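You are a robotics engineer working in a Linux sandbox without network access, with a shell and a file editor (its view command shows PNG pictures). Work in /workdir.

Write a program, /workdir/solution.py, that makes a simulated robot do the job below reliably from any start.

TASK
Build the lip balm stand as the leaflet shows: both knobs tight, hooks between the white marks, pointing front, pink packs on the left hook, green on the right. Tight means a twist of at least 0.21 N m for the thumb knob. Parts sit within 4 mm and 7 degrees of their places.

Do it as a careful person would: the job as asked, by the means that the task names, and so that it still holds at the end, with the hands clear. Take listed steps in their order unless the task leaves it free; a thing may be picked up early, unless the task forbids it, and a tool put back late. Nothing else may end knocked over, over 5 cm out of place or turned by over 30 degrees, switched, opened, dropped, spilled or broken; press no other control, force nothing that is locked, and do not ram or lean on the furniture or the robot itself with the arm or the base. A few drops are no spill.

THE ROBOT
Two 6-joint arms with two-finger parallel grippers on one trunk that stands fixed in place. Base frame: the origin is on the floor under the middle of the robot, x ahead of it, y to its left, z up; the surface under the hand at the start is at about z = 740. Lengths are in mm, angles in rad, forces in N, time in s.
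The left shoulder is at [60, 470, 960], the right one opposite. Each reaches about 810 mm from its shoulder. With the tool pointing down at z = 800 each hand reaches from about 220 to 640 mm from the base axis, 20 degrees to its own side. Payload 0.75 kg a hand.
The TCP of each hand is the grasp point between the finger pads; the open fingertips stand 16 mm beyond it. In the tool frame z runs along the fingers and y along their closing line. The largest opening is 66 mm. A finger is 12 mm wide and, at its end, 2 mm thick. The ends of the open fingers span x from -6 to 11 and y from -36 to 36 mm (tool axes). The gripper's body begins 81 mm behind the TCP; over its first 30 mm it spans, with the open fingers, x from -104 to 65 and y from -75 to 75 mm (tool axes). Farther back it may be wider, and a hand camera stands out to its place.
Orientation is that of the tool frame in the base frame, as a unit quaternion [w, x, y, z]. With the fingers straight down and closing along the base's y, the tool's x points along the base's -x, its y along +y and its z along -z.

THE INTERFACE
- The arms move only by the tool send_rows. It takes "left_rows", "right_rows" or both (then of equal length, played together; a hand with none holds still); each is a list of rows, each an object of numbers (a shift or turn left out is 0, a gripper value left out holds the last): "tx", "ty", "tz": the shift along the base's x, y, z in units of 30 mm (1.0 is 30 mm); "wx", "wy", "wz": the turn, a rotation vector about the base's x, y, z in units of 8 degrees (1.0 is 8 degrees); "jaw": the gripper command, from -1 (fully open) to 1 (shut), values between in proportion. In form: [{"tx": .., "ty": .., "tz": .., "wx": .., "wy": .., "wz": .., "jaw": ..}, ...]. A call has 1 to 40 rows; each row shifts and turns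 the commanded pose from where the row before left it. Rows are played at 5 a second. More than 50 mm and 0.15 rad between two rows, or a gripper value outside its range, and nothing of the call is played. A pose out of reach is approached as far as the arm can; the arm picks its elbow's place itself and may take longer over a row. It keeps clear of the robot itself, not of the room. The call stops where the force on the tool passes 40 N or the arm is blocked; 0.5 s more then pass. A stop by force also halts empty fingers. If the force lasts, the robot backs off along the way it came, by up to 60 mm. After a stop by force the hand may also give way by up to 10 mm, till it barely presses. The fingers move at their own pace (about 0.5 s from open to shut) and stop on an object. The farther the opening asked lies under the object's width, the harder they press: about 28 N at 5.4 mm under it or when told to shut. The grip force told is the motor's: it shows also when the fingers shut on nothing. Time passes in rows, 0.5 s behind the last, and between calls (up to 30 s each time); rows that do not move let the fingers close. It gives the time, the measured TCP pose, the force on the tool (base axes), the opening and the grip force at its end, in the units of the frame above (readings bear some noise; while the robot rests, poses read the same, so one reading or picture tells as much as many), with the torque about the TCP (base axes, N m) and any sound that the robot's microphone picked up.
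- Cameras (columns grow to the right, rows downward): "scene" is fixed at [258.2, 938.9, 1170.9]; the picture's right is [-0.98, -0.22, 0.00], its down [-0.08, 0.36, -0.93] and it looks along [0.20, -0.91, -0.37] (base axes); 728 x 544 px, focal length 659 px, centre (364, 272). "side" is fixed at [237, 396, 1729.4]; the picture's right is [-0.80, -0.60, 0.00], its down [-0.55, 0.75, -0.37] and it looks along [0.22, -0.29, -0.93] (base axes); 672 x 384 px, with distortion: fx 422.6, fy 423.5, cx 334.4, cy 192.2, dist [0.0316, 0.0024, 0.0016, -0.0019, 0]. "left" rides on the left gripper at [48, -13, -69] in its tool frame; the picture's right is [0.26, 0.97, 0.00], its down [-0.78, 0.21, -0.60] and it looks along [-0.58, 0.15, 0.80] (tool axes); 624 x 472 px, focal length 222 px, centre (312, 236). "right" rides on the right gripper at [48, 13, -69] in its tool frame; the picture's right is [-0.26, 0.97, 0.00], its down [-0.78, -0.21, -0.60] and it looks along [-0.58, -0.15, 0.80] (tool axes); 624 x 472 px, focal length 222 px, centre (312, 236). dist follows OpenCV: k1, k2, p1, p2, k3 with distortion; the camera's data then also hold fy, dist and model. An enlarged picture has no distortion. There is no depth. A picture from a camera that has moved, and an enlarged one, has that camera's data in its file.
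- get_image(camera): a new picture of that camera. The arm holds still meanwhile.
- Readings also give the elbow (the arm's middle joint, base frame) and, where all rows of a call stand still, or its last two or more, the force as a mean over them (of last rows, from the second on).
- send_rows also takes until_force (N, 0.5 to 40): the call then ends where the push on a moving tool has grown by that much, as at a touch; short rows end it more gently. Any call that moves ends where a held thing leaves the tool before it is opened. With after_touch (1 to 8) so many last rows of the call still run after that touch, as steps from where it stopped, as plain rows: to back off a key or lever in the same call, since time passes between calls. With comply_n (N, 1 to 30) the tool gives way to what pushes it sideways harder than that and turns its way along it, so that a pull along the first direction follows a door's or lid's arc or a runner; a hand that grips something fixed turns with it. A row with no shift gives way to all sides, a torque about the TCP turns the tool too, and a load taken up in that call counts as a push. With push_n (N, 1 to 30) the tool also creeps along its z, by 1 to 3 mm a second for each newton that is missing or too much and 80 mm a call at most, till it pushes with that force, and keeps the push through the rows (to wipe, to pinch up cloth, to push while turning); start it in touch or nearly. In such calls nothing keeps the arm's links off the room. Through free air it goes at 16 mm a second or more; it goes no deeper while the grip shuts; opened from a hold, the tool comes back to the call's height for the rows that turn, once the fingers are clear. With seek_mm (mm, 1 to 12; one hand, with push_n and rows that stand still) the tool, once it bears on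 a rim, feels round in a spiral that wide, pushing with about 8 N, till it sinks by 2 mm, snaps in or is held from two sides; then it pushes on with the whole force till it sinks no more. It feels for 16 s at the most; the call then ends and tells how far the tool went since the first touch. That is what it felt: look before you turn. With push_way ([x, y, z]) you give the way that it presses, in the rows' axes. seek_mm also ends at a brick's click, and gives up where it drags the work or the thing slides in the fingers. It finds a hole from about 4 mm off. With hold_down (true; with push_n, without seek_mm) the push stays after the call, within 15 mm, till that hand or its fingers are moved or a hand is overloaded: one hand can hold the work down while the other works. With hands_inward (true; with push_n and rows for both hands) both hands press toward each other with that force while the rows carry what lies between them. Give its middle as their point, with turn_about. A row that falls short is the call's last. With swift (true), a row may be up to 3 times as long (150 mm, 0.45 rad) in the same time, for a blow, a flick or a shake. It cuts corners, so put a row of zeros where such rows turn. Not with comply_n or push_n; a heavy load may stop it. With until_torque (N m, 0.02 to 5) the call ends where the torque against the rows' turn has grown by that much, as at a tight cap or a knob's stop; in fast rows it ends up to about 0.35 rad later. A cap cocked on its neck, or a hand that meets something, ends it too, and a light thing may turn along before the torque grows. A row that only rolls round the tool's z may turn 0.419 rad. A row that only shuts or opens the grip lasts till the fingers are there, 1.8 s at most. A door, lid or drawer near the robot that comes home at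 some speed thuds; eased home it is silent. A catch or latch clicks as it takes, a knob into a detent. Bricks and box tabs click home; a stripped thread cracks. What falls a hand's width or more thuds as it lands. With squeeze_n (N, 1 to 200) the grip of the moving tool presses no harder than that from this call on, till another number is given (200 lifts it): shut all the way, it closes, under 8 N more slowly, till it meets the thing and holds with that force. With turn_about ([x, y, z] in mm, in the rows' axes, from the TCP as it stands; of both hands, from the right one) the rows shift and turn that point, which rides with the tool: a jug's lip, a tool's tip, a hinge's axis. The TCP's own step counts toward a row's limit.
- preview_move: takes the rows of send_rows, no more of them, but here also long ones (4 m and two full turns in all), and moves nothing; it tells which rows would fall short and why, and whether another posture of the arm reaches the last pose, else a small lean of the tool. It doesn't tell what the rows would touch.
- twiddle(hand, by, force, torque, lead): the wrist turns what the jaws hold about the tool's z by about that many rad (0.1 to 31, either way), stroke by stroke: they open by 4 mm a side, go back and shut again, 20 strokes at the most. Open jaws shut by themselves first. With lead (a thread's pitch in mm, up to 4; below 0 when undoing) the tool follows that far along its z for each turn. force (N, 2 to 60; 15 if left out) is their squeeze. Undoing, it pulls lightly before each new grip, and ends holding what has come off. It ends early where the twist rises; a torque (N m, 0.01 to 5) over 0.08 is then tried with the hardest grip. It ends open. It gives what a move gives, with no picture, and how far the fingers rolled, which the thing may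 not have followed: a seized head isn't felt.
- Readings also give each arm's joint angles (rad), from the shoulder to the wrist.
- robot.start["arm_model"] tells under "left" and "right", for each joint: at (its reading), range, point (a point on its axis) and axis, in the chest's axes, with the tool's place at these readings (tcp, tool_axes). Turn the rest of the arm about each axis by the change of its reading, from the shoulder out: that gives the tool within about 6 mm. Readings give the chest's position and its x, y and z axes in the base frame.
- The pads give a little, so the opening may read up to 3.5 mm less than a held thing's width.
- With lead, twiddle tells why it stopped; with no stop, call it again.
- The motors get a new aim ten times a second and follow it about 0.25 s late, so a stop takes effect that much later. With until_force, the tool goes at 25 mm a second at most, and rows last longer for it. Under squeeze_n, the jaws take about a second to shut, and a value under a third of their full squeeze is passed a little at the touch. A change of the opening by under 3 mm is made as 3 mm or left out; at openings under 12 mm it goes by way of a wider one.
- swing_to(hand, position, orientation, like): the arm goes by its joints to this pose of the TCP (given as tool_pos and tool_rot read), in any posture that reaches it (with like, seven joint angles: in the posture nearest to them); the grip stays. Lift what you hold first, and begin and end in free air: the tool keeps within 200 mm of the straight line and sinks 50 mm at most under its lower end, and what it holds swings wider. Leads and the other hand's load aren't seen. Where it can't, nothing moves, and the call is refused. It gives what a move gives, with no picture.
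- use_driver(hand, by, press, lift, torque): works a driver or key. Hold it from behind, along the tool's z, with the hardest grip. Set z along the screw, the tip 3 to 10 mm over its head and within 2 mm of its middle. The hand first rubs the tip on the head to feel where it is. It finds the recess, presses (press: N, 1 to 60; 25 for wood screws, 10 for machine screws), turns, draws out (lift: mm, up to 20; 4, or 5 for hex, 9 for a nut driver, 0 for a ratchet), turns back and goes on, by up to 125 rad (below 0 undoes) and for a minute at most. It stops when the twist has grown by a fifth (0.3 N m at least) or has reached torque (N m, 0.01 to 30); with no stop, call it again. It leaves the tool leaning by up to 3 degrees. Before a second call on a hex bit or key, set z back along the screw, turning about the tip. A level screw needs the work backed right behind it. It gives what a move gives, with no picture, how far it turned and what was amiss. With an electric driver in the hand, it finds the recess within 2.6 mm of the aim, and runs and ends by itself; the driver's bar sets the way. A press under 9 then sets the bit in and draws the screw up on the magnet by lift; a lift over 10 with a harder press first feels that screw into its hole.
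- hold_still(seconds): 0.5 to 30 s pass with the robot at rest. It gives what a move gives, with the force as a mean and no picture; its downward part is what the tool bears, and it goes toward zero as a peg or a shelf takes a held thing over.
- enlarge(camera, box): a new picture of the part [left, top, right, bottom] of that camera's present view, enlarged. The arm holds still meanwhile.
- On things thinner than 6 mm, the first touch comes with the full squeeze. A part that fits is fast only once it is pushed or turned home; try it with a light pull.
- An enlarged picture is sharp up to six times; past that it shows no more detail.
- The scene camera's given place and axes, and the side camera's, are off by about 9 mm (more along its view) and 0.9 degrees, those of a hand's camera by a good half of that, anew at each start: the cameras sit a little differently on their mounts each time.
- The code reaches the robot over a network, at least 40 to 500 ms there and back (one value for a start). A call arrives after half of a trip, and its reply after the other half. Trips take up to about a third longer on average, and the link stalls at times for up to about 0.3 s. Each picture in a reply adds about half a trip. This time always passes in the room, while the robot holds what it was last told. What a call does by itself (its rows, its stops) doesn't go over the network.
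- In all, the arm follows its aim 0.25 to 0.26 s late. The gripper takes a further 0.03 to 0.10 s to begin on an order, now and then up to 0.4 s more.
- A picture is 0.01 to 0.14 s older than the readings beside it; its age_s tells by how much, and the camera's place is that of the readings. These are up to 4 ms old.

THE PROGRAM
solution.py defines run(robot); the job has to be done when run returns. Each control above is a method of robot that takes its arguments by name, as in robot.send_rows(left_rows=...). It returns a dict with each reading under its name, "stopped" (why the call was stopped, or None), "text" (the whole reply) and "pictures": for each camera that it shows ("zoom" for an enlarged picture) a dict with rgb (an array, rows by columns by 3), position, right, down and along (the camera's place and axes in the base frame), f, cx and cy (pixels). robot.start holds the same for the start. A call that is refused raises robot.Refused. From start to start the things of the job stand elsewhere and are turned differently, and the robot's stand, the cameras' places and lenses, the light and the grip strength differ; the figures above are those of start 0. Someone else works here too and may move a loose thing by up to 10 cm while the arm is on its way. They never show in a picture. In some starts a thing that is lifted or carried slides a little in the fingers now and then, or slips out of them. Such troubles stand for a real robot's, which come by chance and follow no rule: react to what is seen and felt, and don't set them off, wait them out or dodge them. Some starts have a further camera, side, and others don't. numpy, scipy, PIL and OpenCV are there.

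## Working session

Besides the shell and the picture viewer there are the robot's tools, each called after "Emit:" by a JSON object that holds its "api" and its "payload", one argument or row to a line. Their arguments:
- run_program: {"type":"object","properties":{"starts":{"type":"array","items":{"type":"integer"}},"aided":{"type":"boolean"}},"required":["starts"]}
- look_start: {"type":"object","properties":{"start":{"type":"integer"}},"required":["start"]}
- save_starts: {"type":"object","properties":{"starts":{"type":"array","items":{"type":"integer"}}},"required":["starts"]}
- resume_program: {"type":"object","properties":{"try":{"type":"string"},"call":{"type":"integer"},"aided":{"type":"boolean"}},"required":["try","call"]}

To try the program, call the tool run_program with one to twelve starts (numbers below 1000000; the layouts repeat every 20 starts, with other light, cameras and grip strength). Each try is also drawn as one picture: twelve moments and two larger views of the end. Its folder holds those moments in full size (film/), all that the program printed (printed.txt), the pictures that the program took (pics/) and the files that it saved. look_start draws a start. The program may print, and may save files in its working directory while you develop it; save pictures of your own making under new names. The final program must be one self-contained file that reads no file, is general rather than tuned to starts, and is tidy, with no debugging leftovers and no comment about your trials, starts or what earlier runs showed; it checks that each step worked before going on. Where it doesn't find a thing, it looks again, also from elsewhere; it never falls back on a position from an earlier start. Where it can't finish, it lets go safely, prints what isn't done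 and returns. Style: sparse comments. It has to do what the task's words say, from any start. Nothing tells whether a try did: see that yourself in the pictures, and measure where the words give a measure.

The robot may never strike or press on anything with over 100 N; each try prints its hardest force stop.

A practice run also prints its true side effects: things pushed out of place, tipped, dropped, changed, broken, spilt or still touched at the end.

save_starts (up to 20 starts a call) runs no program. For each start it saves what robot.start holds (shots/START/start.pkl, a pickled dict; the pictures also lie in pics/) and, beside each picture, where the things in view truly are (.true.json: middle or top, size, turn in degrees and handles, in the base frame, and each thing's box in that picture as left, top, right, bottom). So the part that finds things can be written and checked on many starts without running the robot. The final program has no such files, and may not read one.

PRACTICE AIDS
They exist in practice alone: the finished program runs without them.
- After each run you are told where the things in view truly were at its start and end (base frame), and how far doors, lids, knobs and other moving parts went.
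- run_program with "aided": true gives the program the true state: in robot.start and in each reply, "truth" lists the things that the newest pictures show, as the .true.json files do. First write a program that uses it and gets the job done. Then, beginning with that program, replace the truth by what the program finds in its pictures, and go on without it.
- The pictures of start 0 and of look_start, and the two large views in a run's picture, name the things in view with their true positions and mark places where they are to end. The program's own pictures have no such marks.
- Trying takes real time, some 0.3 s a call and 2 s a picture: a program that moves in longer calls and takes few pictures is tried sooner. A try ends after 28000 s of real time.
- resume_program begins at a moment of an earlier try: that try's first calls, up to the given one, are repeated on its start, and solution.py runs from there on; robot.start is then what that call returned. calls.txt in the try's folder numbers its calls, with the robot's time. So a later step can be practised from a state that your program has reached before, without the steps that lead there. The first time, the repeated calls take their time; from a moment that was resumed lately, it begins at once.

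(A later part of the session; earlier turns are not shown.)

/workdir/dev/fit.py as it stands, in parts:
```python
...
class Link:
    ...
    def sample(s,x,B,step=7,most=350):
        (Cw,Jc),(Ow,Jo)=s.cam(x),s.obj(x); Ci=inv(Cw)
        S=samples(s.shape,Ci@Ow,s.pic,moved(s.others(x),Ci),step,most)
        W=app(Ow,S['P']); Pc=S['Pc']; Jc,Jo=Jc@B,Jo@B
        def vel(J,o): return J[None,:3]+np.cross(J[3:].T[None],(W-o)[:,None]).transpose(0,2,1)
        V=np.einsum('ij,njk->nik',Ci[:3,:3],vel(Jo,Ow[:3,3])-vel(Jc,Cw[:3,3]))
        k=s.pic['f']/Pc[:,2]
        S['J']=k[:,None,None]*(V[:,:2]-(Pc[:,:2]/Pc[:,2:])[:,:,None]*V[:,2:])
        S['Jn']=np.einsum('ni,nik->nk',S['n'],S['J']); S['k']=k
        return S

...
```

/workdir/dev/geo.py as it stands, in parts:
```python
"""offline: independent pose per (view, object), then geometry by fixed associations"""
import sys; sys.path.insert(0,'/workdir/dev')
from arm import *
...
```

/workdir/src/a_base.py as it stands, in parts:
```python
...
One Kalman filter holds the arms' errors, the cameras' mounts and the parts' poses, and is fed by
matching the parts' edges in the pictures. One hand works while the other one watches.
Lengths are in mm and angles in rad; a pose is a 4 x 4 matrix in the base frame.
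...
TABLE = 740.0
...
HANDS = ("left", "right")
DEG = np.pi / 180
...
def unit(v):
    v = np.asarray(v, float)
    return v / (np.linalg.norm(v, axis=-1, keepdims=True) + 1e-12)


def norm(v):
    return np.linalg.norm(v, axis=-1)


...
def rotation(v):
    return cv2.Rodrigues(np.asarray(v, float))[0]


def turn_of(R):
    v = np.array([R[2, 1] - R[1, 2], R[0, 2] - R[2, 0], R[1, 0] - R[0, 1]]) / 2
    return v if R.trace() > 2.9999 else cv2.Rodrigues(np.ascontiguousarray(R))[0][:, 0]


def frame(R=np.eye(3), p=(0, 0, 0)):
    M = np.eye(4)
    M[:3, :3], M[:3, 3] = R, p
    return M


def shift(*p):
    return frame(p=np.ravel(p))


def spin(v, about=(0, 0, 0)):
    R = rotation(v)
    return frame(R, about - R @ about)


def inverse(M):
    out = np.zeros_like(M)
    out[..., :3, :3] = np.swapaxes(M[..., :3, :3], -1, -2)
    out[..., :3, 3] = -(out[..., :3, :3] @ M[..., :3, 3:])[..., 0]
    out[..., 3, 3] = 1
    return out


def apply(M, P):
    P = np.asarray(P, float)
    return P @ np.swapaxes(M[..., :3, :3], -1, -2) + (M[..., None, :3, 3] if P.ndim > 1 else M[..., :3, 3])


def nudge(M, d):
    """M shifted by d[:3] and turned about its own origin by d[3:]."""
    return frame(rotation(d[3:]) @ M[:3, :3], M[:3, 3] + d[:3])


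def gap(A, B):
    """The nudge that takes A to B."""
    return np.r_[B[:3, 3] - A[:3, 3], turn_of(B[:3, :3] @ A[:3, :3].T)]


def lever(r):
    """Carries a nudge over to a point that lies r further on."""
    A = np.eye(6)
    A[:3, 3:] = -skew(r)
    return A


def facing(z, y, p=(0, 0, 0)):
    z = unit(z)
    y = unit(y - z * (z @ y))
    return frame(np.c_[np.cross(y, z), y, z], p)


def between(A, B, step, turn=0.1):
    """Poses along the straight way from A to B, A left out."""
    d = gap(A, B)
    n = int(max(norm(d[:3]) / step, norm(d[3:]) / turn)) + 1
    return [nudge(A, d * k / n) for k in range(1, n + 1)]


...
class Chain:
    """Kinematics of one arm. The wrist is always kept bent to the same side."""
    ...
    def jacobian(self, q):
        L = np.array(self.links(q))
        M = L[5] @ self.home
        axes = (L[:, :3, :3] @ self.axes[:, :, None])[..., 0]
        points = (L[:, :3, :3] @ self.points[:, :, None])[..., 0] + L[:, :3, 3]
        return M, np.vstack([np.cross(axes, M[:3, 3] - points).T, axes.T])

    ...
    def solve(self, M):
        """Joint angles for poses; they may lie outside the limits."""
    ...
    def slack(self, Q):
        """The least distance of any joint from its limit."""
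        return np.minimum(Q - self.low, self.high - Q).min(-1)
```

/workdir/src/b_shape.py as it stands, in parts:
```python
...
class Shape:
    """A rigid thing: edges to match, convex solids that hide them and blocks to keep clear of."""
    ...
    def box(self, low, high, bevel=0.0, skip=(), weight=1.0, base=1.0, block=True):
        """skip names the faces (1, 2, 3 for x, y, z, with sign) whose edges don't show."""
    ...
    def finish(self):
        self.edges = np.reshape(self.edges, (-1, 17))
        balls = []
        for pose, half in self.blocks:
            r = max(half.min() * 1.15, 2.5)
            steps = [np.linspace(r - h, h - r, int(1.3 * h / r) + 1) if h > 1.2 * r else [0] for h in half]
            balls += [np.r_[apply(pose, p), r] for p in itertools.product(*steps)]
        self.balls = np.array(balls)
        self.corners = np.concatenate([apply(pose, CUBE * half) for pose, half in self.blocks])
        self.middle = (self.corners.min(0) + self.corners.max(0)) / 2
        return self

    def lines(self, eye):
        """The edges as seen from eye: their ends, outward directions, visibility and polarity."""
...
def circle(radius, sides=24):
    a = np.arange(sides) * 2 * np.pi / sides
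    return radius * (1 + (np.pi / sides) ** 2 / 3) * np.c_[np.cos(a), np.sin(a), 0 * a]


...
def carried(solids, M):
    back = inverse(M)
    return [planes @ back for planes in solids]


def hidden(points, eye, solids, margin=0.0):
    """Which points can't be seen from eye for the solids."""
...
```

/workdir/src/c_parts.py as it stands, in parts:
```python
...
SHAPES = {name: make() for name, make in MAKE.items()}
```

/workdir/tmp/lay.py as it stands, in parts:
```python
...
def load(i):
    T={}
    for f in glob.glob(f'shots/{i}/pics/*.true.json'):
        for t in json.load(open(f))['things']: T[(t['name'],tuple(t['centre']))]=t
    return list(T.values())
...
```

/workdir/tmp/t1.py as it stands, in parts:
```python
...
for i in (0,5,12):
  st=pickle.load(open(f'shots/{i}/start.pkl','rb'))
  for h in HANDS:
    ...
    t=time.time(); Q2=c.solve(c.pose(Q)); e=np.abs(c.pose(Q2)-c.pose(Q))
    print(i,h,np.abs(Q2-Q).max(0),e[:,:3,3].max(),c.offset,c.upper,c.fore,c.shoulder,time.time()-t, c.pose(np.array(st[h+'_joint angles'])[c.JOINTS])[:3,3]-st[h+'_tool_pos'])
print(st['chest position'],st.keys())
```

```bash
cd /workdir && python3 - <<'E'
s=open('src/b_shape.py').read()
s=s.replace("steps = [np.linspace(r - h, h - r, int(1.3 * h / r) + 1) if h > 1.2 * r else [0] for h in half]","steps = [np.linspace(r - h, h - r, int(h / max(0.8 * r, 6)) + 2) if h > 1.3 * r else [0] for h in half]")
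open('src/b_shape.py','w').write(s)
E
cat > src/d_vision.py <<'E'
from c_parts import *

# ---------------------------------------------------------------- what is believed

class Belief:
    """The state of the Kalman filter."""

    def __init__(self):
        self.x, self.P = np.zeros(0), np.zeros((0, 0))

    def grow(self, count):
        n = len(self.x)
        self.x, self.P = np.pad(self.x, (0, count)), np.pad(self.P, (0, count))
        return slice(n, n + count)

    def reset(self, part, covariance):
        self.x[part] = self.P[part] = self.P[:, part] = 0
        self.P[part, part] = covariance


class Body:
    """A thing or a camera whose pose is known, up to a nudge, in its parent's frame."""

    def __init__(self, belief, kind=None):
        self.belief, self.kind, self.shape = belief, kind, SHAPES.get(kind)
        self.part, self.parent, self.local = belief.grow(6), None, None

    def place(self, parent, local, sigmas, pivot=(0, 0, 0)):
        """Sets the pose anew; sigmas are in the parent's axes, about the body's point pivot."""
        A = lever(-local[:3, :3] @ pivot)
        self.parent, self.local = parent, local
        self.belief.reset(self.part, A @ np.diag(np.square(sigmas)) @ A.T)

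    def loosen(self, sigmas, pivot=(0, 0, 0)):
        A = lever(-self.local[:3, :3] @ pivot)
        self.belief.P[self.part, self.part] += A @ np.diag(np.square(sigmas)) @ A.T

    def state(self, x):
        """The pose and its derivative by the state."""
        above, J = self.parent.state(x) if self.parent else (np.eye(4), np.zeros((6, len(x))))
        M = above @ nudge(self.local, x[self.part])
        J = lever(M[:3, 3] - above[:3, 3]) @ J
        J[:, self.part] += np.kron(np.eye(2), above[:3, :3])
        return M, J

    @property
    def seat(self):
        return nudge(self.local, self.belief.x[self.part])

    @property
    def pose(self):
        return self.parent.pose @ self.seat if self.parent else self.seat


# ---------------------------------------------------------------- matching outlines in pictures

TONES = {"dark": unit([1, 1, 1]), "red": unit([-2, 1, 1]), "pink": unit([-1, 1.3, -0.3]),
         "green": unit([1.3, -1, -0.3]), "wood": unit([-1, 0, 1])}


class Picture:
    def __init__(self, data, camera):
        self.rgb, self.f, self.camera = data["rgb"], data["f"], camera
        self.centre = np.array([data["cx"], data["cy"]]) - 0.5
        self.size = np.array(self.rgb.shape[1::-1])
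        self.log = np.log(cv2.GaussianBlur(self.rgb.astype(np.float32), (0, 0), 0.7) + 14)
        grey = self.log.mean(2)
        self.grain = float(np.median(np.abs(grey[:, 2:] - grey[:, :-2]))) + 1e-3
        self.maps = {}

    def pixel(self, points):
        return points[..., :2] / np.maximum(points[..., 2:], 1e-3) * self.f + self.centre

    def inside(self, points, border=3):
        x = self.pixel(points)
        return (points[..., 2] > 15) & (x > border).all(-1) & (x < self.size - 1 - border).all(-1)

    def edge_maps(self, tone, reach):
        if (tone, reach) not in self.maps:
            shrink = 1 if reach < 4 else 2 if reach < 12 else 3
            image = cv2.resize(self.log, None, fx=1 / shrink, fy=1 / shrink, interpolation=cv2.INTER_AREA)
            self.maps[tone, reach] = edge_maps(image, tone, round(reach / shrink), 2 * self.grain / shrink), shrink
        return self.maps[tone, reach]

    def crossings(self, marks, reach, tone):
        """Places and strengths of the edges that cross each mark's normal within reach pixels."""
        steps, normal = np.arange(-reach - 1, reach + 2), marks.normal
        line = marks.pixel[:, None] + steps[:, None] * normal[:, None]
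        total = 0
        for side in (-2.4, -1.2, 0, 1.2, 2.4):
            at = (line + side * normal[:, None, ::-1] * [-1, 1]).astype(np.float32)
            total = total + cv2.remap(self.log, at, None, cv2.INTER_LINEAR, borderMode=cv2.BORDER_REPLICATE)
        slope = (total[:, 2:] - total[:, :-2]) / 5
        size = norm(slope)
        if tone:
            signed, known = slope @ TONES[tone] * marks.polarity[:, None], marks.polarity[:, None] != 0
            if tone == "dark":
                size = np.where(known & (signed <= 0), 0, size)
            else:
                size = np.where(known, np.maximum(signed, 0) * 1.5, size * 0.6)
        a, b, c = size[:, :-2], size[:, 1:-1], size[:, 2:]
        peak = (b > a) & (b >= c) & (b > 1.6 * self.grain + 0.008)
        place = steps[2:-2] + np.clip(0.5 * (a - c) / np.minimum(a - 2 * b + c, -1e-6), -0.5, 0.5)
        return place, peak * b / (b + 0.06 + 3 * self.grain)


def edge_maps(image, tone, reach, noise):
    """For 16 directions: how clear an edge that faces that way lies within reach pixels."""
    image = cv2.GaussianBlur(image, (0, 0), 0.6)
    gx, gy = cv2.Sobel(image, -1, 1, 0, scale=0.25), cv2.Sobel(image, -1, 0, 1, scale=0.25)
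    if tone:
        mix = (TONES[tone] * (1 if tone == "dark" else 2)).astype(np.float32)
        gx, gy = gx @ mix, gy @ mix
    else:
        best = np.argmax(gx * gx + gy * gy, 2)[..., None]
        gx, gy = (np.take_along_axis(g, best, 2)[..., 0] * 1.6 for g in (gx, gy))
    size = np.hypot(gx, gy) + 1e-9
    clear = np.maximum(size - noise, 0)
    clear /= clear + (0.2 if tone == "dark" else 0.08)
    r, maps = max(1, reach), []
    disc = cv2.getStructuringElement(cv2.MORPH_ELLIPSE, (2 * r + 1, 2 * r + 1))
    for a in np.arange(16 if tone else 8, dtype=np.float32) * np.pi / 8:
        match = (gx * np.cos(a) + gy * np.sin(a)) / size
        near = clear * np.clip(((match if tone else np.abs(match)) - 0.88) / 0.08, 0, 1)
        near = cv2.blur(cv2.dilate(near, disc), (r | 1, r | 1))
        maps.append(near - 0.6 * cv2.blur(near, (8 * r + 9, 8 * r + 9)))
    return np.array(maps if tone else maps + maps)


class Marks:
    """Evenly spread points on the edges of a body that a picture shows, for a state x + basis @ z."""

    def __init__(self, picture, body, solids, x, basis, most=300):
        (C, Jc), (M, Jm) = picture.camera.state(x), body.state(x)
        shape, view = body.shape, inverse(C) @ M
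        eye = inverse(view)[:3, 3]
        a, b, out, visible, polarity = shape.lines(eye)
        shown = np.flatnonzero(visible)
        counts = np.maximum(2, (norm(b - a)[shown] / 0.5).astype(int))
        edge, count = np.repeat(shown, counts), np.repeat(counts, counts)
        share = (np.arange(len(edge)) - np.repeat(np.cumsum(counts) - counts, counts) + 0.5) / count
        points = a[edge] + (b - a)[edge] * share[:, None]
        seen = apply(view, points)
        run = picture.pixel(apply(view, points + (b - a)[edge] / count[:, None])) - picture.pixel(seen)
        length = np.cumsum(np.r_[0, norm(run) * picture.inside(seen)])
        self.step = max(5, length[-1] / most)
        k = np.flatnonzero(np.diff(np.floor(length / self.step + 0.5)))
        k = k[~hidden(points[k], eye, shape.solids, -0.05)]
        k = k[~hidden(apply(M, points[k]), C[:3, 3], solids, 0.3)]
        self.picture, self.body, self.edge, self.share = picture, body, edge[k], share[k]
        self.points, self.pixel = points[k], picture.pixel(seen[k])
        self.normal = unit(run[k, ::-1] * [-1, 1])
        outward = picture.pixel(apply(view, self.points + 0.2 * out[self.edge])) - self.pixel
        self.normal *= np.where((outward * self.normal).sum(1) >= 0, 1, -1)[:, None]
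        self.polarity, self.weight = polarity[self.edge], shape.edges[self.edge, 14]
        J = (Jm - lever(M[:3, 3] - C[:3, 3]) @ Jc) @ basis
        arms = self.points @ M[:3, :3].T
        motion = C[:3, :3].T @ (J[:3] + np.cross(J[3:].T, arms[:, None]).transpose(0, 2, 1))
        self.scale = picture.f / seen[k, 2]
        self.flow = (motion[:, :2] - (seen[k, :2] / seen[k, 2:])[..., None] * motion[:, 2:]) * self.scale[:, None, None]
        self.across = np.einsum("ni,nik->nk", self.normal, self.flow)
        self.sigma = np.hypot(0.35, 0.12 * self.scale)
        group = shape.edges[self.edge, 16].astype(int)
        fellows = np.bincount(group)[group]
        self.credit = self.weight * np.minimum(1, (2.5 + fellows * self.step / 200) / fellows)


class Match:
    """Fits bodies' outlines to pictures. pairs holds (picture, body); cover(body, x) gives what may hide it."""

    def __init__(self, belief, pairs, cover):
        self.belief, self.pairs, self.cover, rows = belief, pairs, cover, []
        for picture, body in pairs:
            (C, Jc), (M, Jm) = picture.camera.state(belief.x), body.state(belief.x)
            rows.append((Jm - lever(M[:3, 3] - C[:3, 3]) @ Jc) * np.repeat([1, 100], 3)[:, None])
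        J = np.concatenate(rows)
        spread, ways = np.linalg.eigh(J @ belief.P @ J.T)
        self.basis = belief.P @ J.T @ ways[:, spread > 1e-6] / np.sqrt(spread[spread > 1e-6])
        self.z, self.quality, self.count, self.marks = np.zeros(self.basis.shape[1]), 0.0, 0, []

    def sample(self, z):
        x = self.belief.x + self.basis @ z
        marks = [Marks(picture, body, self.cover(body, x), x, self.basis) for picture, body in self.pairs]
        return [m for m in marks if len(m.edge)]

    def search(self, marks, keep, reach):
        """Tries a grid along the ways in which the outline is free to move most."""
        across = np.concatenate([m.across for m in marks])
        spread, ways = np.linalg.eigh(across.T @ across / len(across))
        sigmas, ways = np.sqrt(np.maximum(spread[::-1], 1e-12)), ways[:, ::-1][:, :5]
        if sigmas[0] * reach < 4:
            return [self.z], max(2.0, sigmas[0] * reach)
        for radius in (2, 3, 4, 6, 8, 11, 15, 20, 28, 40, 56, 80):
            counts = (reach * sigmas[:5] / (0.9 * radius) + 0.35).astype(int)
            if np.prod(2.0 * counts + 1) <= 30000:
                break
        grid = np.stack(np.meshgrid(*[np.arange(-c, c + 1) for c in counts]), -1).reshape(-1, len(counts))
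        grid = grid * 0.9 * radius / sigmas[:5]
        grid = grid[norm(grid) <= reach * 1.07].astype(np.float32)
        score, total = 0, 0
        for m in marks:
            k = np.arange(0, len(m.edge), max(1, len(across) // 110))
            maps, shrink = m.picture.edge_maps(m.body.shape.tone, radius)
            at = (m.pixel[k, :, None] + 0.5).astype(np.float32) + (m.flow[k] @ ways).astype(np.float32) @ grid.T
            u, v = (np.clip(at[:, i] / shrink, 0, maps.shape[2 - i] - 1).astype(np.int32) for i in (0, 1))
            way = np.round(np.arctan2(*m.normal[k].T[::-1]) * 8 / np.pi).astype(int) + 8 * (m.polarity[k] < 0)
            value, free = maps[way[:, None] % 16, v, u], m.polarity[k] == 0
            if m.body.shape.tone:
                value[free] = 0.5 * np.maximum(value[free], maps[(way[free, None] + 8) % 16, v[free], u[free]])
            score, total = score + m.weight[k] @ value, total + m.weight[k].sum()
        score, found = score / total - 0.004 * norm(grid) ** 2, []
        while len(found) < keep and score.max() > -5:
            found.append(grid[score.argmax()])
            score[norm((grid - found[-1]) * sigmas[:5]) < 2 * radius] = -9
        return [ways @ g for g in found], 1.3 * radius + norm(sigmas[5:])

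    def settle(self, z, radius, rounds):
        """Draws the outline to the nearest clear edges, from radius pixels down to a fraction of one."""
        for left in range(rounds, 0, -1):
            marks = self.sample(z)
            if sum(len(m.edge) for m in marks) < 8:
                return None
            found = [m.picture.crossings(m, int(2 * radius + 4), m.body.shape.tone) for m in marks]
            places, strengths = (np.concatenate(f) for f in zip(*found))
            across, sigma, credit, weight = (np.concatenate([getattr(m, name) for m in marks])
                                             for name in ("across", "sigma", "credit", "weight"))
            step, rows = np.zeros_like(z), np.arange(len(places))
            for width in np.geomspace(max(radius, 0.6), max(0.5, radius / 4) if left > 1 else 0.4, 7):
                off = (places - (across @ step)[:, None]) / np.hypot(1.3 * sigma, width)[:, None]
                likely = strengths * np.exp(-0.5 * off * off)
                pick = likely.argmax(1)
                likely, place, strength = likely[rows, pick], places[rows, pick], strengths[rows, pick]
                w = credit * likely / (likely + 0.12) * np.minimum(1, 0.25 + strength) / (sigma ** 2 + 0.09 * width ** 2)
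                information = (across.T * w) @ across + np.eye(len(z))
                step = np.linalg.solve(information, across.T @ (w * place) - z)
            z, radius = z + step, max(1.0, radius / 3)
        miss = place - across @ step
        hits = np.exp(-0.5 * miss ** 2 / (1.7 * sigma ** 2 + 0.25)) * np.minimum(1, 2.5 * strength)
        cuts = np.cumsum([len(m.edge) for m in marks])[:-1]
        for m, *found in zip(marks, *(np.split(v, cuts) for v in (hits, miss, w))):
            m.hits, m.miss, m.trust = found
            m.pixel = m.pixel + m.flow @ step
        return dict(z=z, information=information, quality=float(hits @ weight / weight.sum()), marks=marks, count=len(hits))

    def run(self, keep=4, reach=3.2):
        marks = self.sample(self.z)
        self.count = expected = sum(len(m.edge) for m in marks)
        if expected < 8 or not len(self.z):
            return self
        starts, radius = self.search(marks, keep, reach)
        tries = [t for t in (self.settle(z, radius, 2 if radius < 5 else 3) for z in starts) if t]
        if tries:
            best = max(tries, key=lambda t: t["quality"] * min(1, t["count"] / expected / 0.7) ** 0.5 - 0.003 * t["z"] @ t["z"])
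            vars(self).update(self.settle(best["z"], 1.5, 1) or best)
        return self

    def accept(self):
        shrink = np.linalg.inv(self.information) - np.eye(len(self.z))
        self.belief.x += self.basis @ self.z
        self.belief.P += self.basis @ shrink @ self.basis.T
E
cat > src/e_arm.py <<'E'
import heapq
from d_vision import *

# ---------------------------------------------------------------- the arms

# Balls (x, y, z, radius) that fill a finger, with y from its tip's inner edge, and the rest of the hand.
FINGER_BALLS = np.array([[x, (16 - z) * 0.055 + r, z, r] for z, r, xs in [
    (14.5, 1.4, (-5, 0, 5)), (10.5, 2.1, (-6, 0, 5.5)), (5, 3, (-7, 0, 6)), (-3, 4.4, (-8, 0, 7)), (-13, 6, (-10, 0, 8)),
    (-25, 8, (-13, 0, 10)), (-38, 10, (-15, 0, 18)), (-52, 12, (-16, 2, 20)), (-68, 13, (-10, 11))] for x in xs])
HAND_BALLS = np.array(
    [[x, y, -90, 14] for x in (-10, 10) for y in np.linspace(-63, 63, 7)]
    + [[x, y, z, 6] for x in (-17, 17) for y in (-71, 71) for z in (-83, -97)]
    + [[x, y, -97, 12] for x in (-22, 23) for y in (-30, 0, 30)]
    + [[57, 0, -83, 14], [36, 0, -88, 9], [-6, 0, -120, 30], [-48, 0, -125, 16]]
    + [[x, y, z, 23] for x, z in ((-94, -115), (-74, -124)) for y in (-6, 6)]
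    + [[0, 0, -160, 36], [0, 0, -200, 38]], float)
LIMB_RADIUS = 33.0
BAND = np.array([2.5, 18, 7.5, 2.5, 5, 3.5]) / 1000


def hand_shape(side):
    s = Shape()
    s.box([-34, -77, -103], [36, 77, -77], weight=0)
    s.box([20, side * 14 - 14, -98], [73, side * 14 + 14, -76], weight=0)
    s.box([-115, -24, -142], [-30, 24, -95], weight=0)
    s.box([-35, -28, -230], [28, 28, -100], weight=0)
    return s.finish()


class Arm:
    """One arm. Its true joint angles are the readings plus errors that the belief holds."""

    def __init__(self, robot, belief, hand):
        self.robot, self.belief, self.hand = robot, belief, hand
        self.chain = Chain(robot.start, hand)
        self.side = -1 if hand == "left" else 1
        self.shape = hand_shape(self.side)
        self.part = belief.grow(6)
        belief.reset(self.part, np.eye(6) * .03 ** 2)
        self.load, self.sense, self.bias = None, np.zeros(6), np.zeros(6)
        self.read(robot.start)
        self.aim = self.chain.pose(self.reading)

    def read(self, reply):
        self.reading = np.array(reply[self.hand + "_joint angles"])[Chain.JOINTS]
        self.width = reply[self.hand + "_width"]

    def errors(self, Q):
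        """How the error terms add to the joint angles in these postures."""
        return np.broadcast_to(np.eye(6), np.shape(Q)[:-1] + (6, 6))

    def state(self, x):
        A = self.errors(self.reading)
        M, by_joint = self.chain.jacobian(self.reading + A @ x[self.part])
        J = np.zeros((6, len(x)))
        J[:, self.part] = by_joint @ A
        return M, J

    @property
    def q(self):
        return self.reading + self.errors(self.reading) @ self.belief.x[self.part]

    @property
    def pose(self):
        return self.chain.pose(self.q)

    def readings_for(self, Q):
        wanted = Q
        for _ in range(3):
            wanted = Q - self.errors(wanted) @ self.belief.x[self.part]
        return wanted

    def hand_balls(self, width):
        fingers = [FINGER_BALLS * [1, s, 1, 1] + [0, s * width / 2, 0, 0] for s in (-1, 1)]
        body = HAND_BALLS.copy()
        body[body[:, 0] > 30, 1] = 14 * self.side
        return np.concatenate(fingers + [body])

    def limbs(self, Q):
        """Shoulder, elbow and wrist."""
        links = self.chain.links(Q, 3)
        elbow, wrist = apply(links[1], self.chain.elbow), apply(links[2], self.chain.wrist)
        return self.chain.shoulder + 0 * elbow, elbow, wrist

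    def balls(self, Q, width):
        """Balls that fill the hand and those that fill the forearm and upper arm, in postures Q."""
        shoulder, elbow, wrist = (p[..., None, :] for p in self.limbs(Q))
        t = np.linspace(0.16, 1, 7)[:, None]
        limb = np.concatenate([wrist + t * (elbow - wrist), elbow + t * (shoulder - elbow)], -2)
        limb = np.concatenate([limb, np.full(limb.shape[:-1] + (1,), LIMB_RADIUS)], -1)
        return moved_balls(self.chain.pose(Q), self.hand_balls(width)), limb

    def solids(self, x):
        """What of this arm may hide things from a camera."""
        q = self.reading + self.errors(self.reading) @ x[self.part]
        M, joints = self.chain.pose(q), self.limbs(q)
        out = carried(self.shape.solids, M)
        for s, name in ((-1, "fingera"), (1, "fingerb")):
            out += carried(SHAPES[name].solids, M @ shift(0, s * self.width / 2, 0))
        for a, b in zip(joints, joints[1:]):
            sides = np.r_[np.eye(3), -np.eye(3)]
            out += carried([np.c_[sides, [-32, -32, -norm(b - a) - 25, -32, -32, -25]]], facing(b - a, np.cross(Z, b - a), a))
        return out

    def sag(self, q):
        """How far the command has to lie beyond the joints for them to bear the arm's weight."""
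        return np.zeros(6)

    def send(self, aims, width=None, **options):
        rows = []
        for aim in aims:
            for step in between(self.aim, aim, 49, 0.148):
                d = gap(self.aim, step) / np.repeat([30, 8 * DEG], 3)
                rows.append(dict(zip(("tx", "ty", "tz", "wx", "wy", "wz"), map(float, d))))
                self.aim = step
        if width is not None:
            rows = [dict(row, jaw=float(1 - np.clip(width, 0, 66) / 33)) for row in rows]
        for k in range(0, len(rows), 40):
            reply = self.robot.send_rows(**{self.hand + "_rows": rows[k:k + 40]}, **options)
            self.read(reply)
            if reply["stopped"]:
                self.aim, self.sense = self.chain.pose(self.reading), np.zeros(6)
                break
        return reply

    def drive(self, path, width=None, **options):
        """Goes through these true postures, leading each joint by its friction."""
        aims, last = [], self.reading
        for q in self.readings_for(np.array(path)):
            moving = np.abs(q - last) > 0.0015
            self.sense, last = np.where(moving, np.sign(q - last), self.sense), np.where(moving, q, last)
            aims.append(self.chain.pose(q + self.sag(q) + self.bias + BAND * self.sense))
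        return self.send(aims, width, **options)

    def spaced(self, corners, step=40.0):
        """Postures along straight joint moves through corners, about step mm of the hand's way apart."""
        out = [corners[0]]
        for a, b in zip(corners, corners[1:]):
            M = self.chain.pose(np.linspace(a, b, 9))
            way = max(max(norm(d[:3]), 300 * norm(d[3:])) for d in map(gap, M, M[1:]))
            out += list(np.linspace(a, b, int(8 * way / step) + 2)[1:])
        return np.array(out)


def moved_balls(M, balls):
    centres = apply(M, balls[:, :3])
    return np.concatenate([centres, np.broadcast_to(balls[:, 3:], centres.shape[:-1] + (1,))], -1)


def ball_gap(a, b):
    """The least distance between two sets of balls, for each set in a."""
    pa, pb = a[..., :3].astype(np.float32), np.swapaxes(b[..., :3], -1, -2).astype(np.float32)
    square = (pa * pa).sum(-1)[..., None] + (pb * pb).sum(-2)[..., None, :] - 2 * pa @ pb
    return ((np.sqrt(np.maximum(square, 0)) - b[..., None, :, 3].astype(np.float32)).min(-1) - a[..., 3]).min(-1)


def block_gap(balls, blocks):
    """The least distance from the table and the blocks, for each set of balls; 60 stands for more."""
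    flat = balls.reshape(-1, 4).astype(np.float32)
    least = np.minimum(flat[:, 2] - TABLE, 60 + flat[:, 3])
    points, low, high = np.ascontiguousarray(flat[:, :3].T), flat[:, :3].min(0) - 100, flat[:, :3].max(0) + 100
    for pose, half in blocks:
        extent = np.abs(pose[:3, :3]) @ half
        if (pose[:3, 3] + extent > low).all() and (pose[:3, 3] - extent < high).all():
            back = inverse(pose)[:3].astype(np.float32)
            d = np.abs(back[:, :3] @ points + back[:, 3:]) - half[:, None].astype(np.float32)
            inside = np.minimum(d.max(0), 0)
            np.maximum(d, 0, out=d)
            least = np.minimum(least, np.sqrt((d * d).sum(0)) + inside)
    return (least - flat[:, 3]).reshape(balls.shape[:-1]).min(-1)


def route(arm, start, goal, clearance, margin=22.0):
    """A way in joint space that keeps the margin, or as much of it as its ends have; None if there is none."""
    ends, rng = np.array([start, goal]), np.random.default_rng(0)
    have, poses = clearance(ends) - 1.5, arm.chain.pose(ends)
    probes = np.array([[0, 0, 0], [0, 120, -90], [-120, 0, -90.0]])

    def free(Q):
        away = norm(apply(arm.chain.pose(Q), probes)[:, None] - apply(poses, probes)).max(-1)
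        return clearance(Q) >= np.minimum(margin, (have + 0.15 * np.maximum(away - 10, 0)).min(1))

    if free(arm.spaced(ends, 14)).all():
        return ends
    near = [shift(0, 0, up) @ M @ shift(0, 0, -back) for M in poses for up in (0, 40, 100, 180) for back in (0, 40, 100)]
    mixed = start + rng.uniform(-0.1, 1.1, (260, 6)) * (goal - start) + rng.normal(0, 0.25, (260, 6)) - [0, 0.15, 0, 0, 0, 0]
    nodes = np.r_[arm.chain.solve(np.array(near)), mixed]
    nodes = nodes[arm.chain.slack(nodes) > 0]
    nodes = np.r_[ends, nodes[free(nodes)]] if len(nodes) else ends
    cost = norm((nodes[:, None] - nodes) * [500, 500, 350, 170, 200, 150])
    queue, before, checks = [(0.0, 0.0, 0, 0)], {}, 0
    while queue and 1 not in before and checks < 900:
        _, spent, node, parent = heapq.heappop(queue)
        if node in before:
            continue
        checks += 1
        if node == parent or free(arm.spaced(nodes[[parent, node]], 14)).all():
            before[node] = parent
            for other in set(range(len(nodes))) - set(before):
                total = spent + cost[node, other] + 30
                heapq.heappush(queue, (total + 1.5 * cost[other, 1] - 1e4 * (other == 1), total, other, node))
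    if 1 not in before:
        return None
    chain = [1]
    while chain[-1]:
        chain.append(before[chain[-1]])
    return nodes[chain[::-1]]
E
cat > dev/tools.py <<'E'
"""dev helpers: truth, recording, drawing"""
import sys,pickle,os,time; sys.path.insert(0,'/workdir/src')
from e_arm import *
np.set_printoptions(precision=2,suppress=True,linewidth=200)
def campose(p): return frame(rotation(turn_of(np.c_[p['right'],p['down'],p['along']])),p['position'])
def truthpose(t):
    n=t['name'];c=np.array(t['centre']);R=rotation(Z*t['yaw']*DEG)
    if n=='stand foot': return 'foot',frame(R,[c[0],c[1],740])
    if n=='cross bar': return 'bar',frame(R,[c[0],c[1],c[2]-10])
    if n=='thumb knob': return 'knob',frame(R,[c[0],c[1],740 if c[2]<755 else c[2]-10.5])
    if n=='parts block': return 'block',frame(R,[c[0],c[1],740])
    if n=='pump rack': return 'rack',frame(np.eye(3),[c[0],c[1],740])
    if n=='square post':
        if t['tilt']>45: R=R@rotation(-X*np.pi/2)
        return 'post',frame(R,c-R@[0,0,112])
    if n=='display hook': return 'hook',frame(R,c+R@[0,44,9])
    if n=='lip balm pack': return 'pack',frame(R,c-R@[0,0,57.5])
    return None,None
def things(truth):
    o=[truthpose(t) for t in truth]; o=[(n,M) for n,M in o if n]; names=[n for n,M in o]
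    if 'block' not in names and names.count('pack')==4:
        P=[M for n,M in o if n=='pack']; c=np.mean([M[:3,3] for M in P],0)+P[0][:3,:3]@[0,90,0]; o.append(('block',frame(P[0][:3,:3],[c[0],c[1],740])))
    if 'rack' not in names:
        pu=[t['centre'] for t in truth if t['name']=='lotion pump']
        if pu: o.append(('rack',shift(min(p[0] for p in pu)+75,pu[0][1]+6,740)))
    blk=[M for n,M in o if n=='block']; out=[]
    for n,M in o:
        if n=='pack':
            if not blk: continue
            c=apply(inverse(blk[0]),M[:3,3]); n='pink' if (c[0]<0)==(c[1]<-90) else 'green'
        out.append((n,M))
    return out
def draw(marks,ims=None):
    ims={} if ims is None else ims
    for m in marks:
        im=ims.setdefault(id(m.picture),m.picture.rgb[...,::-1].copy())
        for x,h in zip(m.pixel,getattr(m,'hits',np.zeros(len(m.pixel)))): cv2.circle(im,tuple(np.round(x*8).astype(int)),8,(0,255,0) if h>.5 else (0,200,255) if h>.2 else (0,0,255),-1,cv2.LINE_AA,3)
    return list(ims.values())
def montage(ims,fn='/workdir/tmp/a.png',n=3,sc=1):
    ims=[cv2.resize(i,(624,472)) for i in ims]; ims=ims+[ims[0]*0]*(-len(ims)%n)
    cv2.imwrite(fn,cv2.resize(np.vstack([np.hstack(ims[i:i+n]) for i in range(0,len(ims),n)]),None,fx=sc,fy=sc,interpolation=cv2.INTER_AREA))
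E
cat > solution.py <<'E'
import sys; sys.path.insert(0,'/workdir/dev')
from tools import *
def run(robot):
    B=Belief(); arms=[Arm(robot,B,h) for h in HANDS]; objs=things(robot.start['truth']); rng=np.random.default_rng(int(abs(objs[0][1][0,3])))
    blocks=[(M@p,h) for n,M in objs for p,h in SHAPES[n].blocks]
    rack=[M for n,M in objs if n=='rack'][0][:3,3]
    lx=rack[0]+167
    blocks+=[(shift(lx,rack[1]+100,740)@spin(Y*30*DEG)@shift(100,0,150),np.array([100,550,170.])),(shift(rack[0],rack[1]+280,740),np.array([300,220,220.])),(shift(0,0,740),np.array([170,800,90.])),(shift(450,-650,740),np.array([300,250,80.]))]
    foot=[M for n,M in objs if n=='foot'][0]; blk=[M for n,M in objs if n=='block'][0]
    mounts={a.hand:inverse(a.pose)@campose(robot.start['pictures'][a.hand]) for a in arms}
    def clear(a):
        o=arms[1-arms.index(a)]; ob=np.concatenate(o.balls(o.q,66))
        def f(Q):
            h,l=a.balls(Q,66); al=np.concatenate([h,l[:,:-2]],1)
            return np.minimum(np.minimum(block_gap(al,blocks),ball_gap(al,ob)-30),ball_gap(h[:,:-2],l[:,1:])+20)
        return f
    log=[]
    def go(a,q):
        t=time.time(); r=route(a,a.q,q,clear(a),45)
        if r is None: print('no route'); return False
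        print(len(r),round(time.time()-t,2),end='; ')
        rep=a.drive(a.spaced(r)[1:])
        if rep['stopped']: print('STOP',rep['stopped']); return False
        return True
    park={a.hand:a.chain.solve(facing(-Z,Y,[280,-a.side*330,1130])) for a in arms}
    for a in arms: go(a,park[a.hand])
    for a in arms:
        n=0
        while n<36:
            tgt=foot if (a.hand=='left' or n%2) else blk
            c=tgt[:3,3]+[0,0,15]; az=rng.uniform(0,6.3); el=rng.uniform(.35,1.5); d=rng.uniform(190,400)
            e=c+d*np.array([np.cos(az)*np.cos(el),np.sin(az)*np.cos(el),np.sin(el)])
            C=facing(c-e,rng.normal(size=3),e)@spin(-X*.42); q=a.chain.solve(C@inverse(mounts[a.hand]))
            if a.chain.slack(q)<.03 or clear(a)(q[None])[0]<45: continue
            if not go(a,q): continue
            rep=robot.hold_still(seconds=.5); a.read(rep); n+=1
            Cm=a.pose@mounts[a.hand]; pts=apply(inverse(Cm)@tgt,SHAPES['foot' if tgt is foot else 'block'].corners); uv=pts[:,:2]/pts[:,2:]*222+[312,236]
            lo,hi=np.clip(uv.min(0)-22,0,[624,472]),np.clip(uv.max(0)+22,0,[624,472]); s=min(1,max((hi-lo)/[624,472])); hw=np.array([312,236])*s; m=np.clip((lo+hi)/2,hw,[624,472]-hw)
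            r=robot.enlarge(camera=a.hand,box=[int(v) for v in np.r_[m-hw,m+hw]]); p=r['pictures']['zoom']
            log.append(dict(hand=a.hand,q=a.reading,goal=q,cmd=a.chain.solve(a.aim),sense=a.sense.copy(),pic=p,truth=r.get('truth'),qs=[b.reading for b in arms],F=rep[a.hand+'_mean force']))
        go(a,park[a.hand])
    pickle.dump((robot.start,log),open('log.pkl','wb'))
E
python3 - <<'E'
import sys,json,glob; sys.path.insert(0,'/workdir'); sys.path.insert(0,'/workdir/tmp')
import os; os.chdir('/workdir')
from lay import load
import pickle,solution,numpy as np
from tools import *
class Fake:
    def __init__(s,i):
        s.start=pickle.load(open(f'shots/{i}/start.pkl','rb')); s.start['truth']=load(i); s.c={h:Chain(s.start,h) for h in HANDS}; s.M={h:s.c[h].pose(np.array(s.start[h+'_joint angles'])[Chain.JOINTS]) for h in HANDS}; s.t=0
    def rep(s):
        r={'stopped':None}
        for h in HANDS: r[h+'_joint angles']=np.insert(s.c[h].solve(s.M[h]),2,0); r[h+'_width']=66; r[h+'_mean force']=0
        return r
    def send_rows(s,**k):
        for h in HANDS:
            for row in k.get(h+'_rows',[]): s.t+=.2; s.M[h]=nudge(s.M[h],np.array([row[a] for a in('tx','ty','tz','wx','wy','wz')])*np.repeat([30,8*DEG],3))
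        return s.rep()
    def hold_still(s,**k): return s.rep()
    def enlarge(s,**k): return {'pictures':{'zoom':0}}
f=Fake(3); os.chdir('tmp'); solution.run(f); print(f.t)
E
```

```text
2 0.0; 2 0.0; 2 0.01; 2 0.0; 2 0.0; 2 0.01; 2 0.01; 2 0.0; 2 0.01; 2 0.02; 2 0.01; 2 0.01; 2 0.0; 2 0.01; 2 0.01; 3 0.08; 2 0.01; 2 0.01; 2 0.0; 2 0.0; 2 0.01; 2 0.01; 2 0.0; 2 0.01; 2 0.0; 2 0.0; 2 0.01; 2 0.01; 2 0.01; 2 0.01; 2 0.0; 2 0.01; 2 0.0; 2 0.0; 2 0.01; 2 0.01; 2 0.0; 2 0.01; 2 0.01; 2 0.0; 2 0.01; 2 0.0; 2 0.01; 3 0.05; 3 0.08; 2 0.0; 3 0.07; 2 0.01; 3 0.06; 2 0.0; 2 0.0; 2 0.0; 3 0.06; 3 0.04; 2 0.0; 2 0.0; 2 0.0; 2 0.0; 2 0.0; 2 0.0; 2 0.01; 2 0.0; 2 0.01; 2 0.0; 2 0.0; 2 0.01; 2 0.01; 3 0.05; 3 0.16; 3 0.09; 3 0.09; 2 0.0; 2 0.0; 3 0.33; 2 0.0; 2 0.01; 336.9999999999894
```

Emit:
{"api": "run_program", "payload": {
  "starts": [3,0,11],
  "aided": true
}}

```text
start 3: the program ran to its end; ended at 529 s after 230 calls; force stops 0; side effects: none; picture: runs/013_start3/film.png
truly, at the start (base frame, mm): stand foot middle [468.0, 99.0, 764.0], turned -86.0 degrees; square post middle [470.0, 267.0, 748.0], turned -87.0 degrees; square post middle [431.0, 354.0, 748.0], turned -77.0 degrees; cross bar middle [295.0, 93.0, 750.0], turned -72.0 degrees; display hook middle [543.0, -118.0, 787.0], turned -89.0 degrees; lip balm pack middle [344.0, -121.0, 801.0], turned -89.0 degrees; lip balm pack middle [410.0, -204.0, 801.0], turned -89.0 degrees; display hook middle [544.0, -202.0, 787.0], turned -89.0 degrees; lip balm pack middle [346.0, -205.0, 801.0], turned -89.0 degrees; lip balm pack middle [409.0, -120.0, 801.0], turned -89.0 degrees; thumb knob middle [317.0, 244.0, 750.0], turned -8.0 degrees; thumb knob middle [269.0, 395.0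, 750.0], turned 10.0 degrees; lotion pump middle [348.0, 434.0, 815.0], turned 0.0 degrees; lotion pump middle [423.0, 434.0, 815.0], turned 0.0 degrees; lotion pump middle [498.0, 434.0, 815.0], turned 0.0 degrees; pump rack middle [423.0, 440.0, 785.0], turned -90.0 degrees
truly, at the end (base frame, mm): stand foot middle [468.0, 99.0, 764.0], turned -86.0 degrees; square post middle [470.0, 267.0, 748.0], turned -87.0 degrees; square post middle [431.0, 354.0, 748.0], turned -77.0 degrees; cross bar middle [295.0, 93.0, 750.0], turned -72.0 degrees; display hook middle [543.0, -118.0, 787.0], turned -89.0 degrees; lip balm pack middle [344.0, -121.0, 801.0], turned -89.0 degrees; lip balm pack middle [410.0, -204.0, 801.0], turned -89.0 degrees; display hook middle [544.0, -202.0, 787.0], turned -89.0 degrees; lip balm pack middle [346.0, -205.0, 801.0], turned -89.0 degrees; lip balm pack middle [409.0, -120.0, 801.0], turned -89.0 degrees; thumb knob middle [317.0, 244.0, 750.0], turned -8.0 degrees; thumb knob middle [269.0, 395.0, 750.0], turned 10.0 degrees; lotion pump middle [348.0, 434.0, 815.0], turned 0.0 degrees; lotion pump middle [423.0, 434.0, 815.0], turned 0.0 degrees; lotion pump middle [498.0, 434.0, 815.0], turned 0.0 degrees; pump rack middle [423.0, 440.0, 785.0], turned -90.0 degrees
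2 0.0; 2 0.0; 2 0.01; 2 0.0; 2 0.0; 2 0.01; 2 0.01; 2 0.01; 2 0.01; 2 0.02; 2 0.02; 2 0.01; 2 0.0; 2 0.01; 2 0.02; 3 0.11; 2 0.01; 2 0.01; 2 0.0; 2 0.01; 2 0.01; 2 0.01; 2 0.0; 2 0.01; 2 0.01; 2 0.0; 2 0.01; 2 0.01; 2 0.01; 2 0.02; 2 0.0; 2 0.01; 2 0.0; 2 0.01; 2 0.01; 2 0.01; 2 0.0; 2 0.03; 2 0.02; 2 0.01; 2 0.01; 2 0.01; 2 0.01; 3 0.07; 3 0.11; 2 0.01; 3 0.14; 2 0.01; 3 0.08; 2 0.01; 2 0.0; 2 0.01; 3 0.1; 3 0.08; 2 0.0; 2 0.0; 2 0.01; 2 0.01; 2 0.01; 2 0.0; 2 0.01; 2 0.0; 2 0.01; 2 0.01; 2 0.01; 2 0.01; 2 0.01; 3 0.07; 3 0.17; 3 0.12; 3 0.11; 2 0.01; 2 0.01; 3 0.13; 2 0.01; 2 0.01;

start 0: the program ran to its end; ended at 406 s after 225 calls; force stops 0; side effects: none; picture: runs/013_start0/film.png
truly, at the start (base frame, mm): stand foot middle [512.0, 185.0, 764.0], turned 170.0 degrees; square post middle [547.0, 328.0, 748.0], turned -93.0 degrees; square post middle [543.0, 402.0, 748.0], turned -101.0 degrees; cross bar middle [342.0, 163.0, 750.0], turned -91.0 degrees; display hook middle [572.0, -56.0, 787.0], turned -83.0 degrees; lip balm pack middle [375.0, -80.0, 801.0], turned -83.0 degrees; lip balm pack middle [449.0, -156.0, 801.0], turned -83.0 degrees; display hook middle [582.0, -140.0, 787.0], turned -83.0 degrees; lip balm pack middle [385.0, -163.0, 801.0], turned -83.0 degrees; lip balm pack middle [439.0, -72.0, 801.0], turned -83.0 degrees; thumb knob middle [313.0, 332.0, 750.0], turned 64.0 degrees; thumb knob middle [355.0, 405.0, 750.0], turned 56.0 degrees; lotion pump middle [398.0, 484.0, 815.0], turned 0.0 degrees; lotion pump middle [473.0, 484.0, 815.0], turned 0.0 degrees; lotion pump middle [548.0, 484.0, 815.0], turned 0.0 degrees; pump rack middle [473.0, 490.0, 785.0], turned -90.0 degrees
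truly, at the end (base frame, mm): stand foot middle [512.0, 185.0, 764.0], turned 170.0 degrees; square post middle [547.0, 328.0, 748.0], turned -93.0 degrees; square post middle [543.0, 402.0, 748.0], turned -101.0 degrees; cross bar middle [342.0, 163.0, 750.0], turned -91.0 degrees; display hook middle [572.0, -56.0, 787.0], turned -83.0 degrees; lip balm pack middle [375.0, -80.0, 801.0], turned -83.0 degrees; lip balm pack middle [449.0, -156.0, 801.0], turned -83.0 degrees; display hook middle [582.0, -140.0, 787.0], turned -83.0 degrees; lip balm pack middle [385.0, -163.0, 801.0], turned -83.0 degrees; lip balm pack middle [439.0, -72.0, 801.0], turned -83.0 degrees; thumb knob middle [313.0, 332.0, 750.0], turned 64.0 degrees; thumb knob middle [355.0, 405.0, 750.0], turned 56.0 degrees; stand leaflet middle [777.0, 250.0, 873.0], turned -90.0 degrees; lotion pump middle [548.0, 484.0, 815.0], turned 0.0 degrees; lotion pump middle [473.0, 484.0, 815.0], turned 0.0 degrees; pump rack middle [473.0, 490.0, 785.0], turned -90.0 degrees
2 0.0; 2 0.0; 2 0.01; 2 0.02; 2 0.02; 2 0.01; 2 0.0; 2 0.01; 2 0.0; 2 0.01; 2 0.01; 2 0.01; 2 0.01; 2 0.01; 2 0.01; 2 0.0; 2 0.0; 2 0.01; 2 0.01; 2 0.01; 2 0.02; 2 0.0; 2 0.01; 3 0.05; 2 0.01; 2 0.02; 2 0.01; 2 0.01; 2 0.01; 2 0.0; 2 0.0; 2 0.01; 2 0.01; 2 0.0; 2 0.0; 2 0.02; 2 0.01; 2 0.02; 2 0.01; 2 0.0; 3 0.08; 2 0.01; 2 0.01; 3 0.05; 3 0.09; 2 0.0; 2 0.0; 2 0.01; 2 0.01; 3 0.08; 3 0.09; 2 0.01; 2 0.02; 3 0.13; 2 0.01; 2 0.03; 3 0.11; 2 0.02; 2 0.01; 2 0.01; 3 0.12; 3 0.2; 2 0.01; 3 0.07; 3 0.14; 3 0.07; 3 0.17; 2 0.01; 2 0.01; 2 0.01; 3 0.07; 3 0.12; 2 0.01; 2 0.01; 2 0.01; 2 0.01;

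start 11: the program ran to its end; ended at 501 s after 231 calls; force stops 0; side effects: none; picture: runs/013_start11/film.png
truly, at the start (base frame, mm): stand foot middle [569.0, 193.0, 764.0], turned -19.0 degrees; square post middle [558.0, 346.0, 748.0], turned -86.0 degrees; square post middle [566.0, 438.0, 748.0], turned -80.0 degrees; cross bar middle [370.0, 190.0, 750.0], turned -88.0 degrees; display hook middle [566.0, 14.0, 787.0], turned -79.0 degrees; lip balm pack middle [370.0, -22.0, 801.0], turned -79.0 degrees; lip balm pack middle [449.0, -93.0, 801.0], turned -79.0 degrees; display hook middle [581.0, -68.0, 787.0], turned -79.0 degrees; lip balm pack middle [386.0, -105.0, 801.0], turned -79.0 degrees; lip balm pack middle [434.0, -10.0, 801.0], turned -79.0 degrees; thumb knob middle [408.0, 335.0, 750.0], turned 95.0 degrees; thumb knob middle [399.0, 388.0, 750.0], turned 91.0 degrees; parts block middle [498.0, -41.0, 768.0], turned -79.0 degrees; lotion pump middle [448.0, 534.0, 815.0], turned 0.0 degrees; lotion pump middle [523.0, 534.0, 815.0], turned 0.0 degrees; lotion pump middle [598.0, 534.0, 815.0], turned 0.0 degrees
truly, at the end (base frame, mm): stand foot middle [569.0, 193.0, 764.0], turned -19.0 degrees; square post middle [558.0, 346.0, 748.0], turned -86.0 degrees; square post middle [566.0, 438.0, 748.0], turned -80.0 degrees; cross bar middle [370.0, 190.0, 750.0], turned -88.0 degrees; display hook middle [566.0, 14.0, 787.0], turned -79.0 degrees; lip balm pack middle [370.0, -22.0, 801.0], turned -79.0 degrees; lip balm pack middle [449.0, -93.0, 801.0], turned -79.0 degrees; display hook middle [581.0, -68.0, 787.0], turned -79.0 degrees; lip balm pack middle [386.0, -105.0, 801.0], turned -79.0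 degrees; lip balm pack middle [434.0, -10.0, 801.0], turned -79.0 degrees; thumb knob middle [408.0, 335.0, 750.0], turned 95.0 degrees; thumb knob middle [399.0, 388.0, 750.0], turned 91.0 degrees; parts block middle [498.0, -41.0, 768.0], turned -79.0 degrees; lotion pump middle [448.0, 534.0, 815.0], turned 0.0 degrees; stand leaflet middle [827.0, 300.0, 873.0], turned -90.0 degrees; lotion pump middle [523.0, 534.0, 815.0], turned 0.0 degrees
2 0.0; 2 0.01; 2 0.01; 2 0.0; 2 0.03; 2 0.01; 2 0.01; 2 0.01; 2 0.0; 2 0.0; 2 0.01; 2 0.01; 2 0.01; 2 0.01; 2 0.01; 2 0.0; 2 0.01; 2 0.01; 2 0.0; 2 0.01; 2 0.01; 2 0.02; 2 0.01; 2 0.01; 2 0.0; 2 0.01; 2 0.01; 2 0.02; 2 0.01; 2 0.02; 2 0.01; 2 0.01; 2 0.01; 2 0.01; 2 0.0; 2 0.0; 2 0.0; 2 0.02; 2 0.01; 2 0.01; 2 0.02; 2 0.01; 2 0.0; 2 0.01; 3 0.09; 3 0.13; 2 0.02; 3 0.17; 3 0.11; 2 0.01; 3 0.07; 3 0.06; 2 0.0; 3 0.07; 2 0.0; 2 0.0; 2 0.01; 2 0.01; 2 0.01; 2 0.0; 3 0.15; 5 0.26; 3 0.11; 3 0.11; 3 0.08; 3 0.09; 3 0.08; 3 0.25; 3 0.08; 2 0.01; 2 0.0; 2 0.01; 2 0.01; 2 0.01; 2 0.01; 2 0.0;
```

```bash
cd /workdir; cat > tmp/an6.py <<'E'
import sys; sys.path.insert(0,'dev')
from tools import *
def lever_terms(c,q):
    # gravity torque per unit mass (mm) about each joint for masses at upper-arm middle/elbow, wrist, hand centre (on axis), hand offset
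    L=np.array(c.links(q)); ax=(L[:,:3,:3]@c.axes[:,:,None])[...,0]; pt=(L[:,:3,:3]@c.points[:,:,None])[...,0]+L[:,:3,3]; M=L[5]@c.home
    P=[apply(L[1],c.elbow),apply(L[2],c.wrist),apply(M,[0,0,-110]),apply(M,[-100,0,-110])]; upto=[2,3,6,6]
    return np.array([[ (np.cross(p-pt[j],-Z)@ax[j])*(j<u) for p,u in zip(P,upto)] for j in range(6)])/1000
if __name__=='__main__':
  for i in (3,0,11):
    st,log=pickle.load(open(f'runs/013_start{i}/log.pkl','rb'))
    for h in HANDS:
        c=Chain(st,h); L=[l for l in log if l['hand']==h]
        D=np.array([l['cmd']-l['q'] for l in L])*1000; S=np.array([l['sense'] for l in L]); Tm=np.array([lever_terms(c,l['q']) for l in L]); out=[]
        for j in range(6):
            A=np.c_[np.ones(len(L)),S[:,j],Tm[:,j]@[1,1,.9,.1]]; w=np.linalg.lstsq(A,D[:,j],rcond=1e-4)[0]; out.append(f"[{w[0]:5.1f} b{w[1]:5.1f} g{w[2]:6.1f} r{(D[:,j]-A@w).std():4.1f}]")
        print(i,h[0],' '.join(out))
E
python3 tmp/an6.py
```

```text
3 l [ -0.6 b  1.3 g   0.0 r 6.0] [ 34.9 b 19.9 g -48.4 r11.7] [-33.6 b  9.0 g 101.6 r15.1] [  7.5 b  4.1 g-500.6 r32.8] [-33.4 b  9.2 g-687.7 r21.4] [ -2.0 b -5.1 g4666.4 r32.7]
3 r [  1.6 b  0.6 g   0.0 r 4.7] [  0.6 b 21.0 g  -9.1 r11.9] [-29.2 b 13.3 g  39.0 r22.2] [ -5.6 b 10.0 g -48.4 r18.9] [ -8.8 b  2.2 g  86.9 r21.4] [  1.7 b -6.5 g-430.2 r17.8]
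0 l [ 92.0 b126.2 g   0.0 r251.4] [638.7 b211.4 g-727.6 r305.9] [-1262.6 b386.6 g2996.0 r632.2] [-63.3 b309.1 g8291.8 r321.3] [-206.1 b181.2 g1093.7 r381.0] [ 40.3 b862.3 g51520.0 r1054.1]
0 r [  0.6 b  1.2 g   0.0 r 7.2] [ 38.4 b 26.2 g -40.5 r15.4] [-14.0 b 16.3 g  27.0 r28.6] [  9.6 b 13.9 g-537.7 r46.9] [-10.2 b  1.4 g-240.9 r30.3] [ -5.6 b  3.0 g-299.7 r55.8]
11 l [ -1.5 b  1.6 g   0.0 r 6.3] [ 38.7 b 17.0 g -49.0 r18.0] [  7.7 b -0.2 g  14.2 r36.9] [ 12.9 b 16.0 g -45.0 r33.5] [-19.7 b -0.4 g-283.2 r30.4] [-13.6 b-12.1 g2640.3 r30.9]
11 r [-23.4 b 34.8 g   0.0 r98.0] [228.7 b 66.2 g-225.4 r94.4] [-942.0 b 62.6 g1650.2 r178.6] [-26.3 b 29.6 g 351.1 r177.5] [  9.5 b  3.9 g-111.8 r133.6] [-238.2 b276.9 g-53526.8 r970.7]
```

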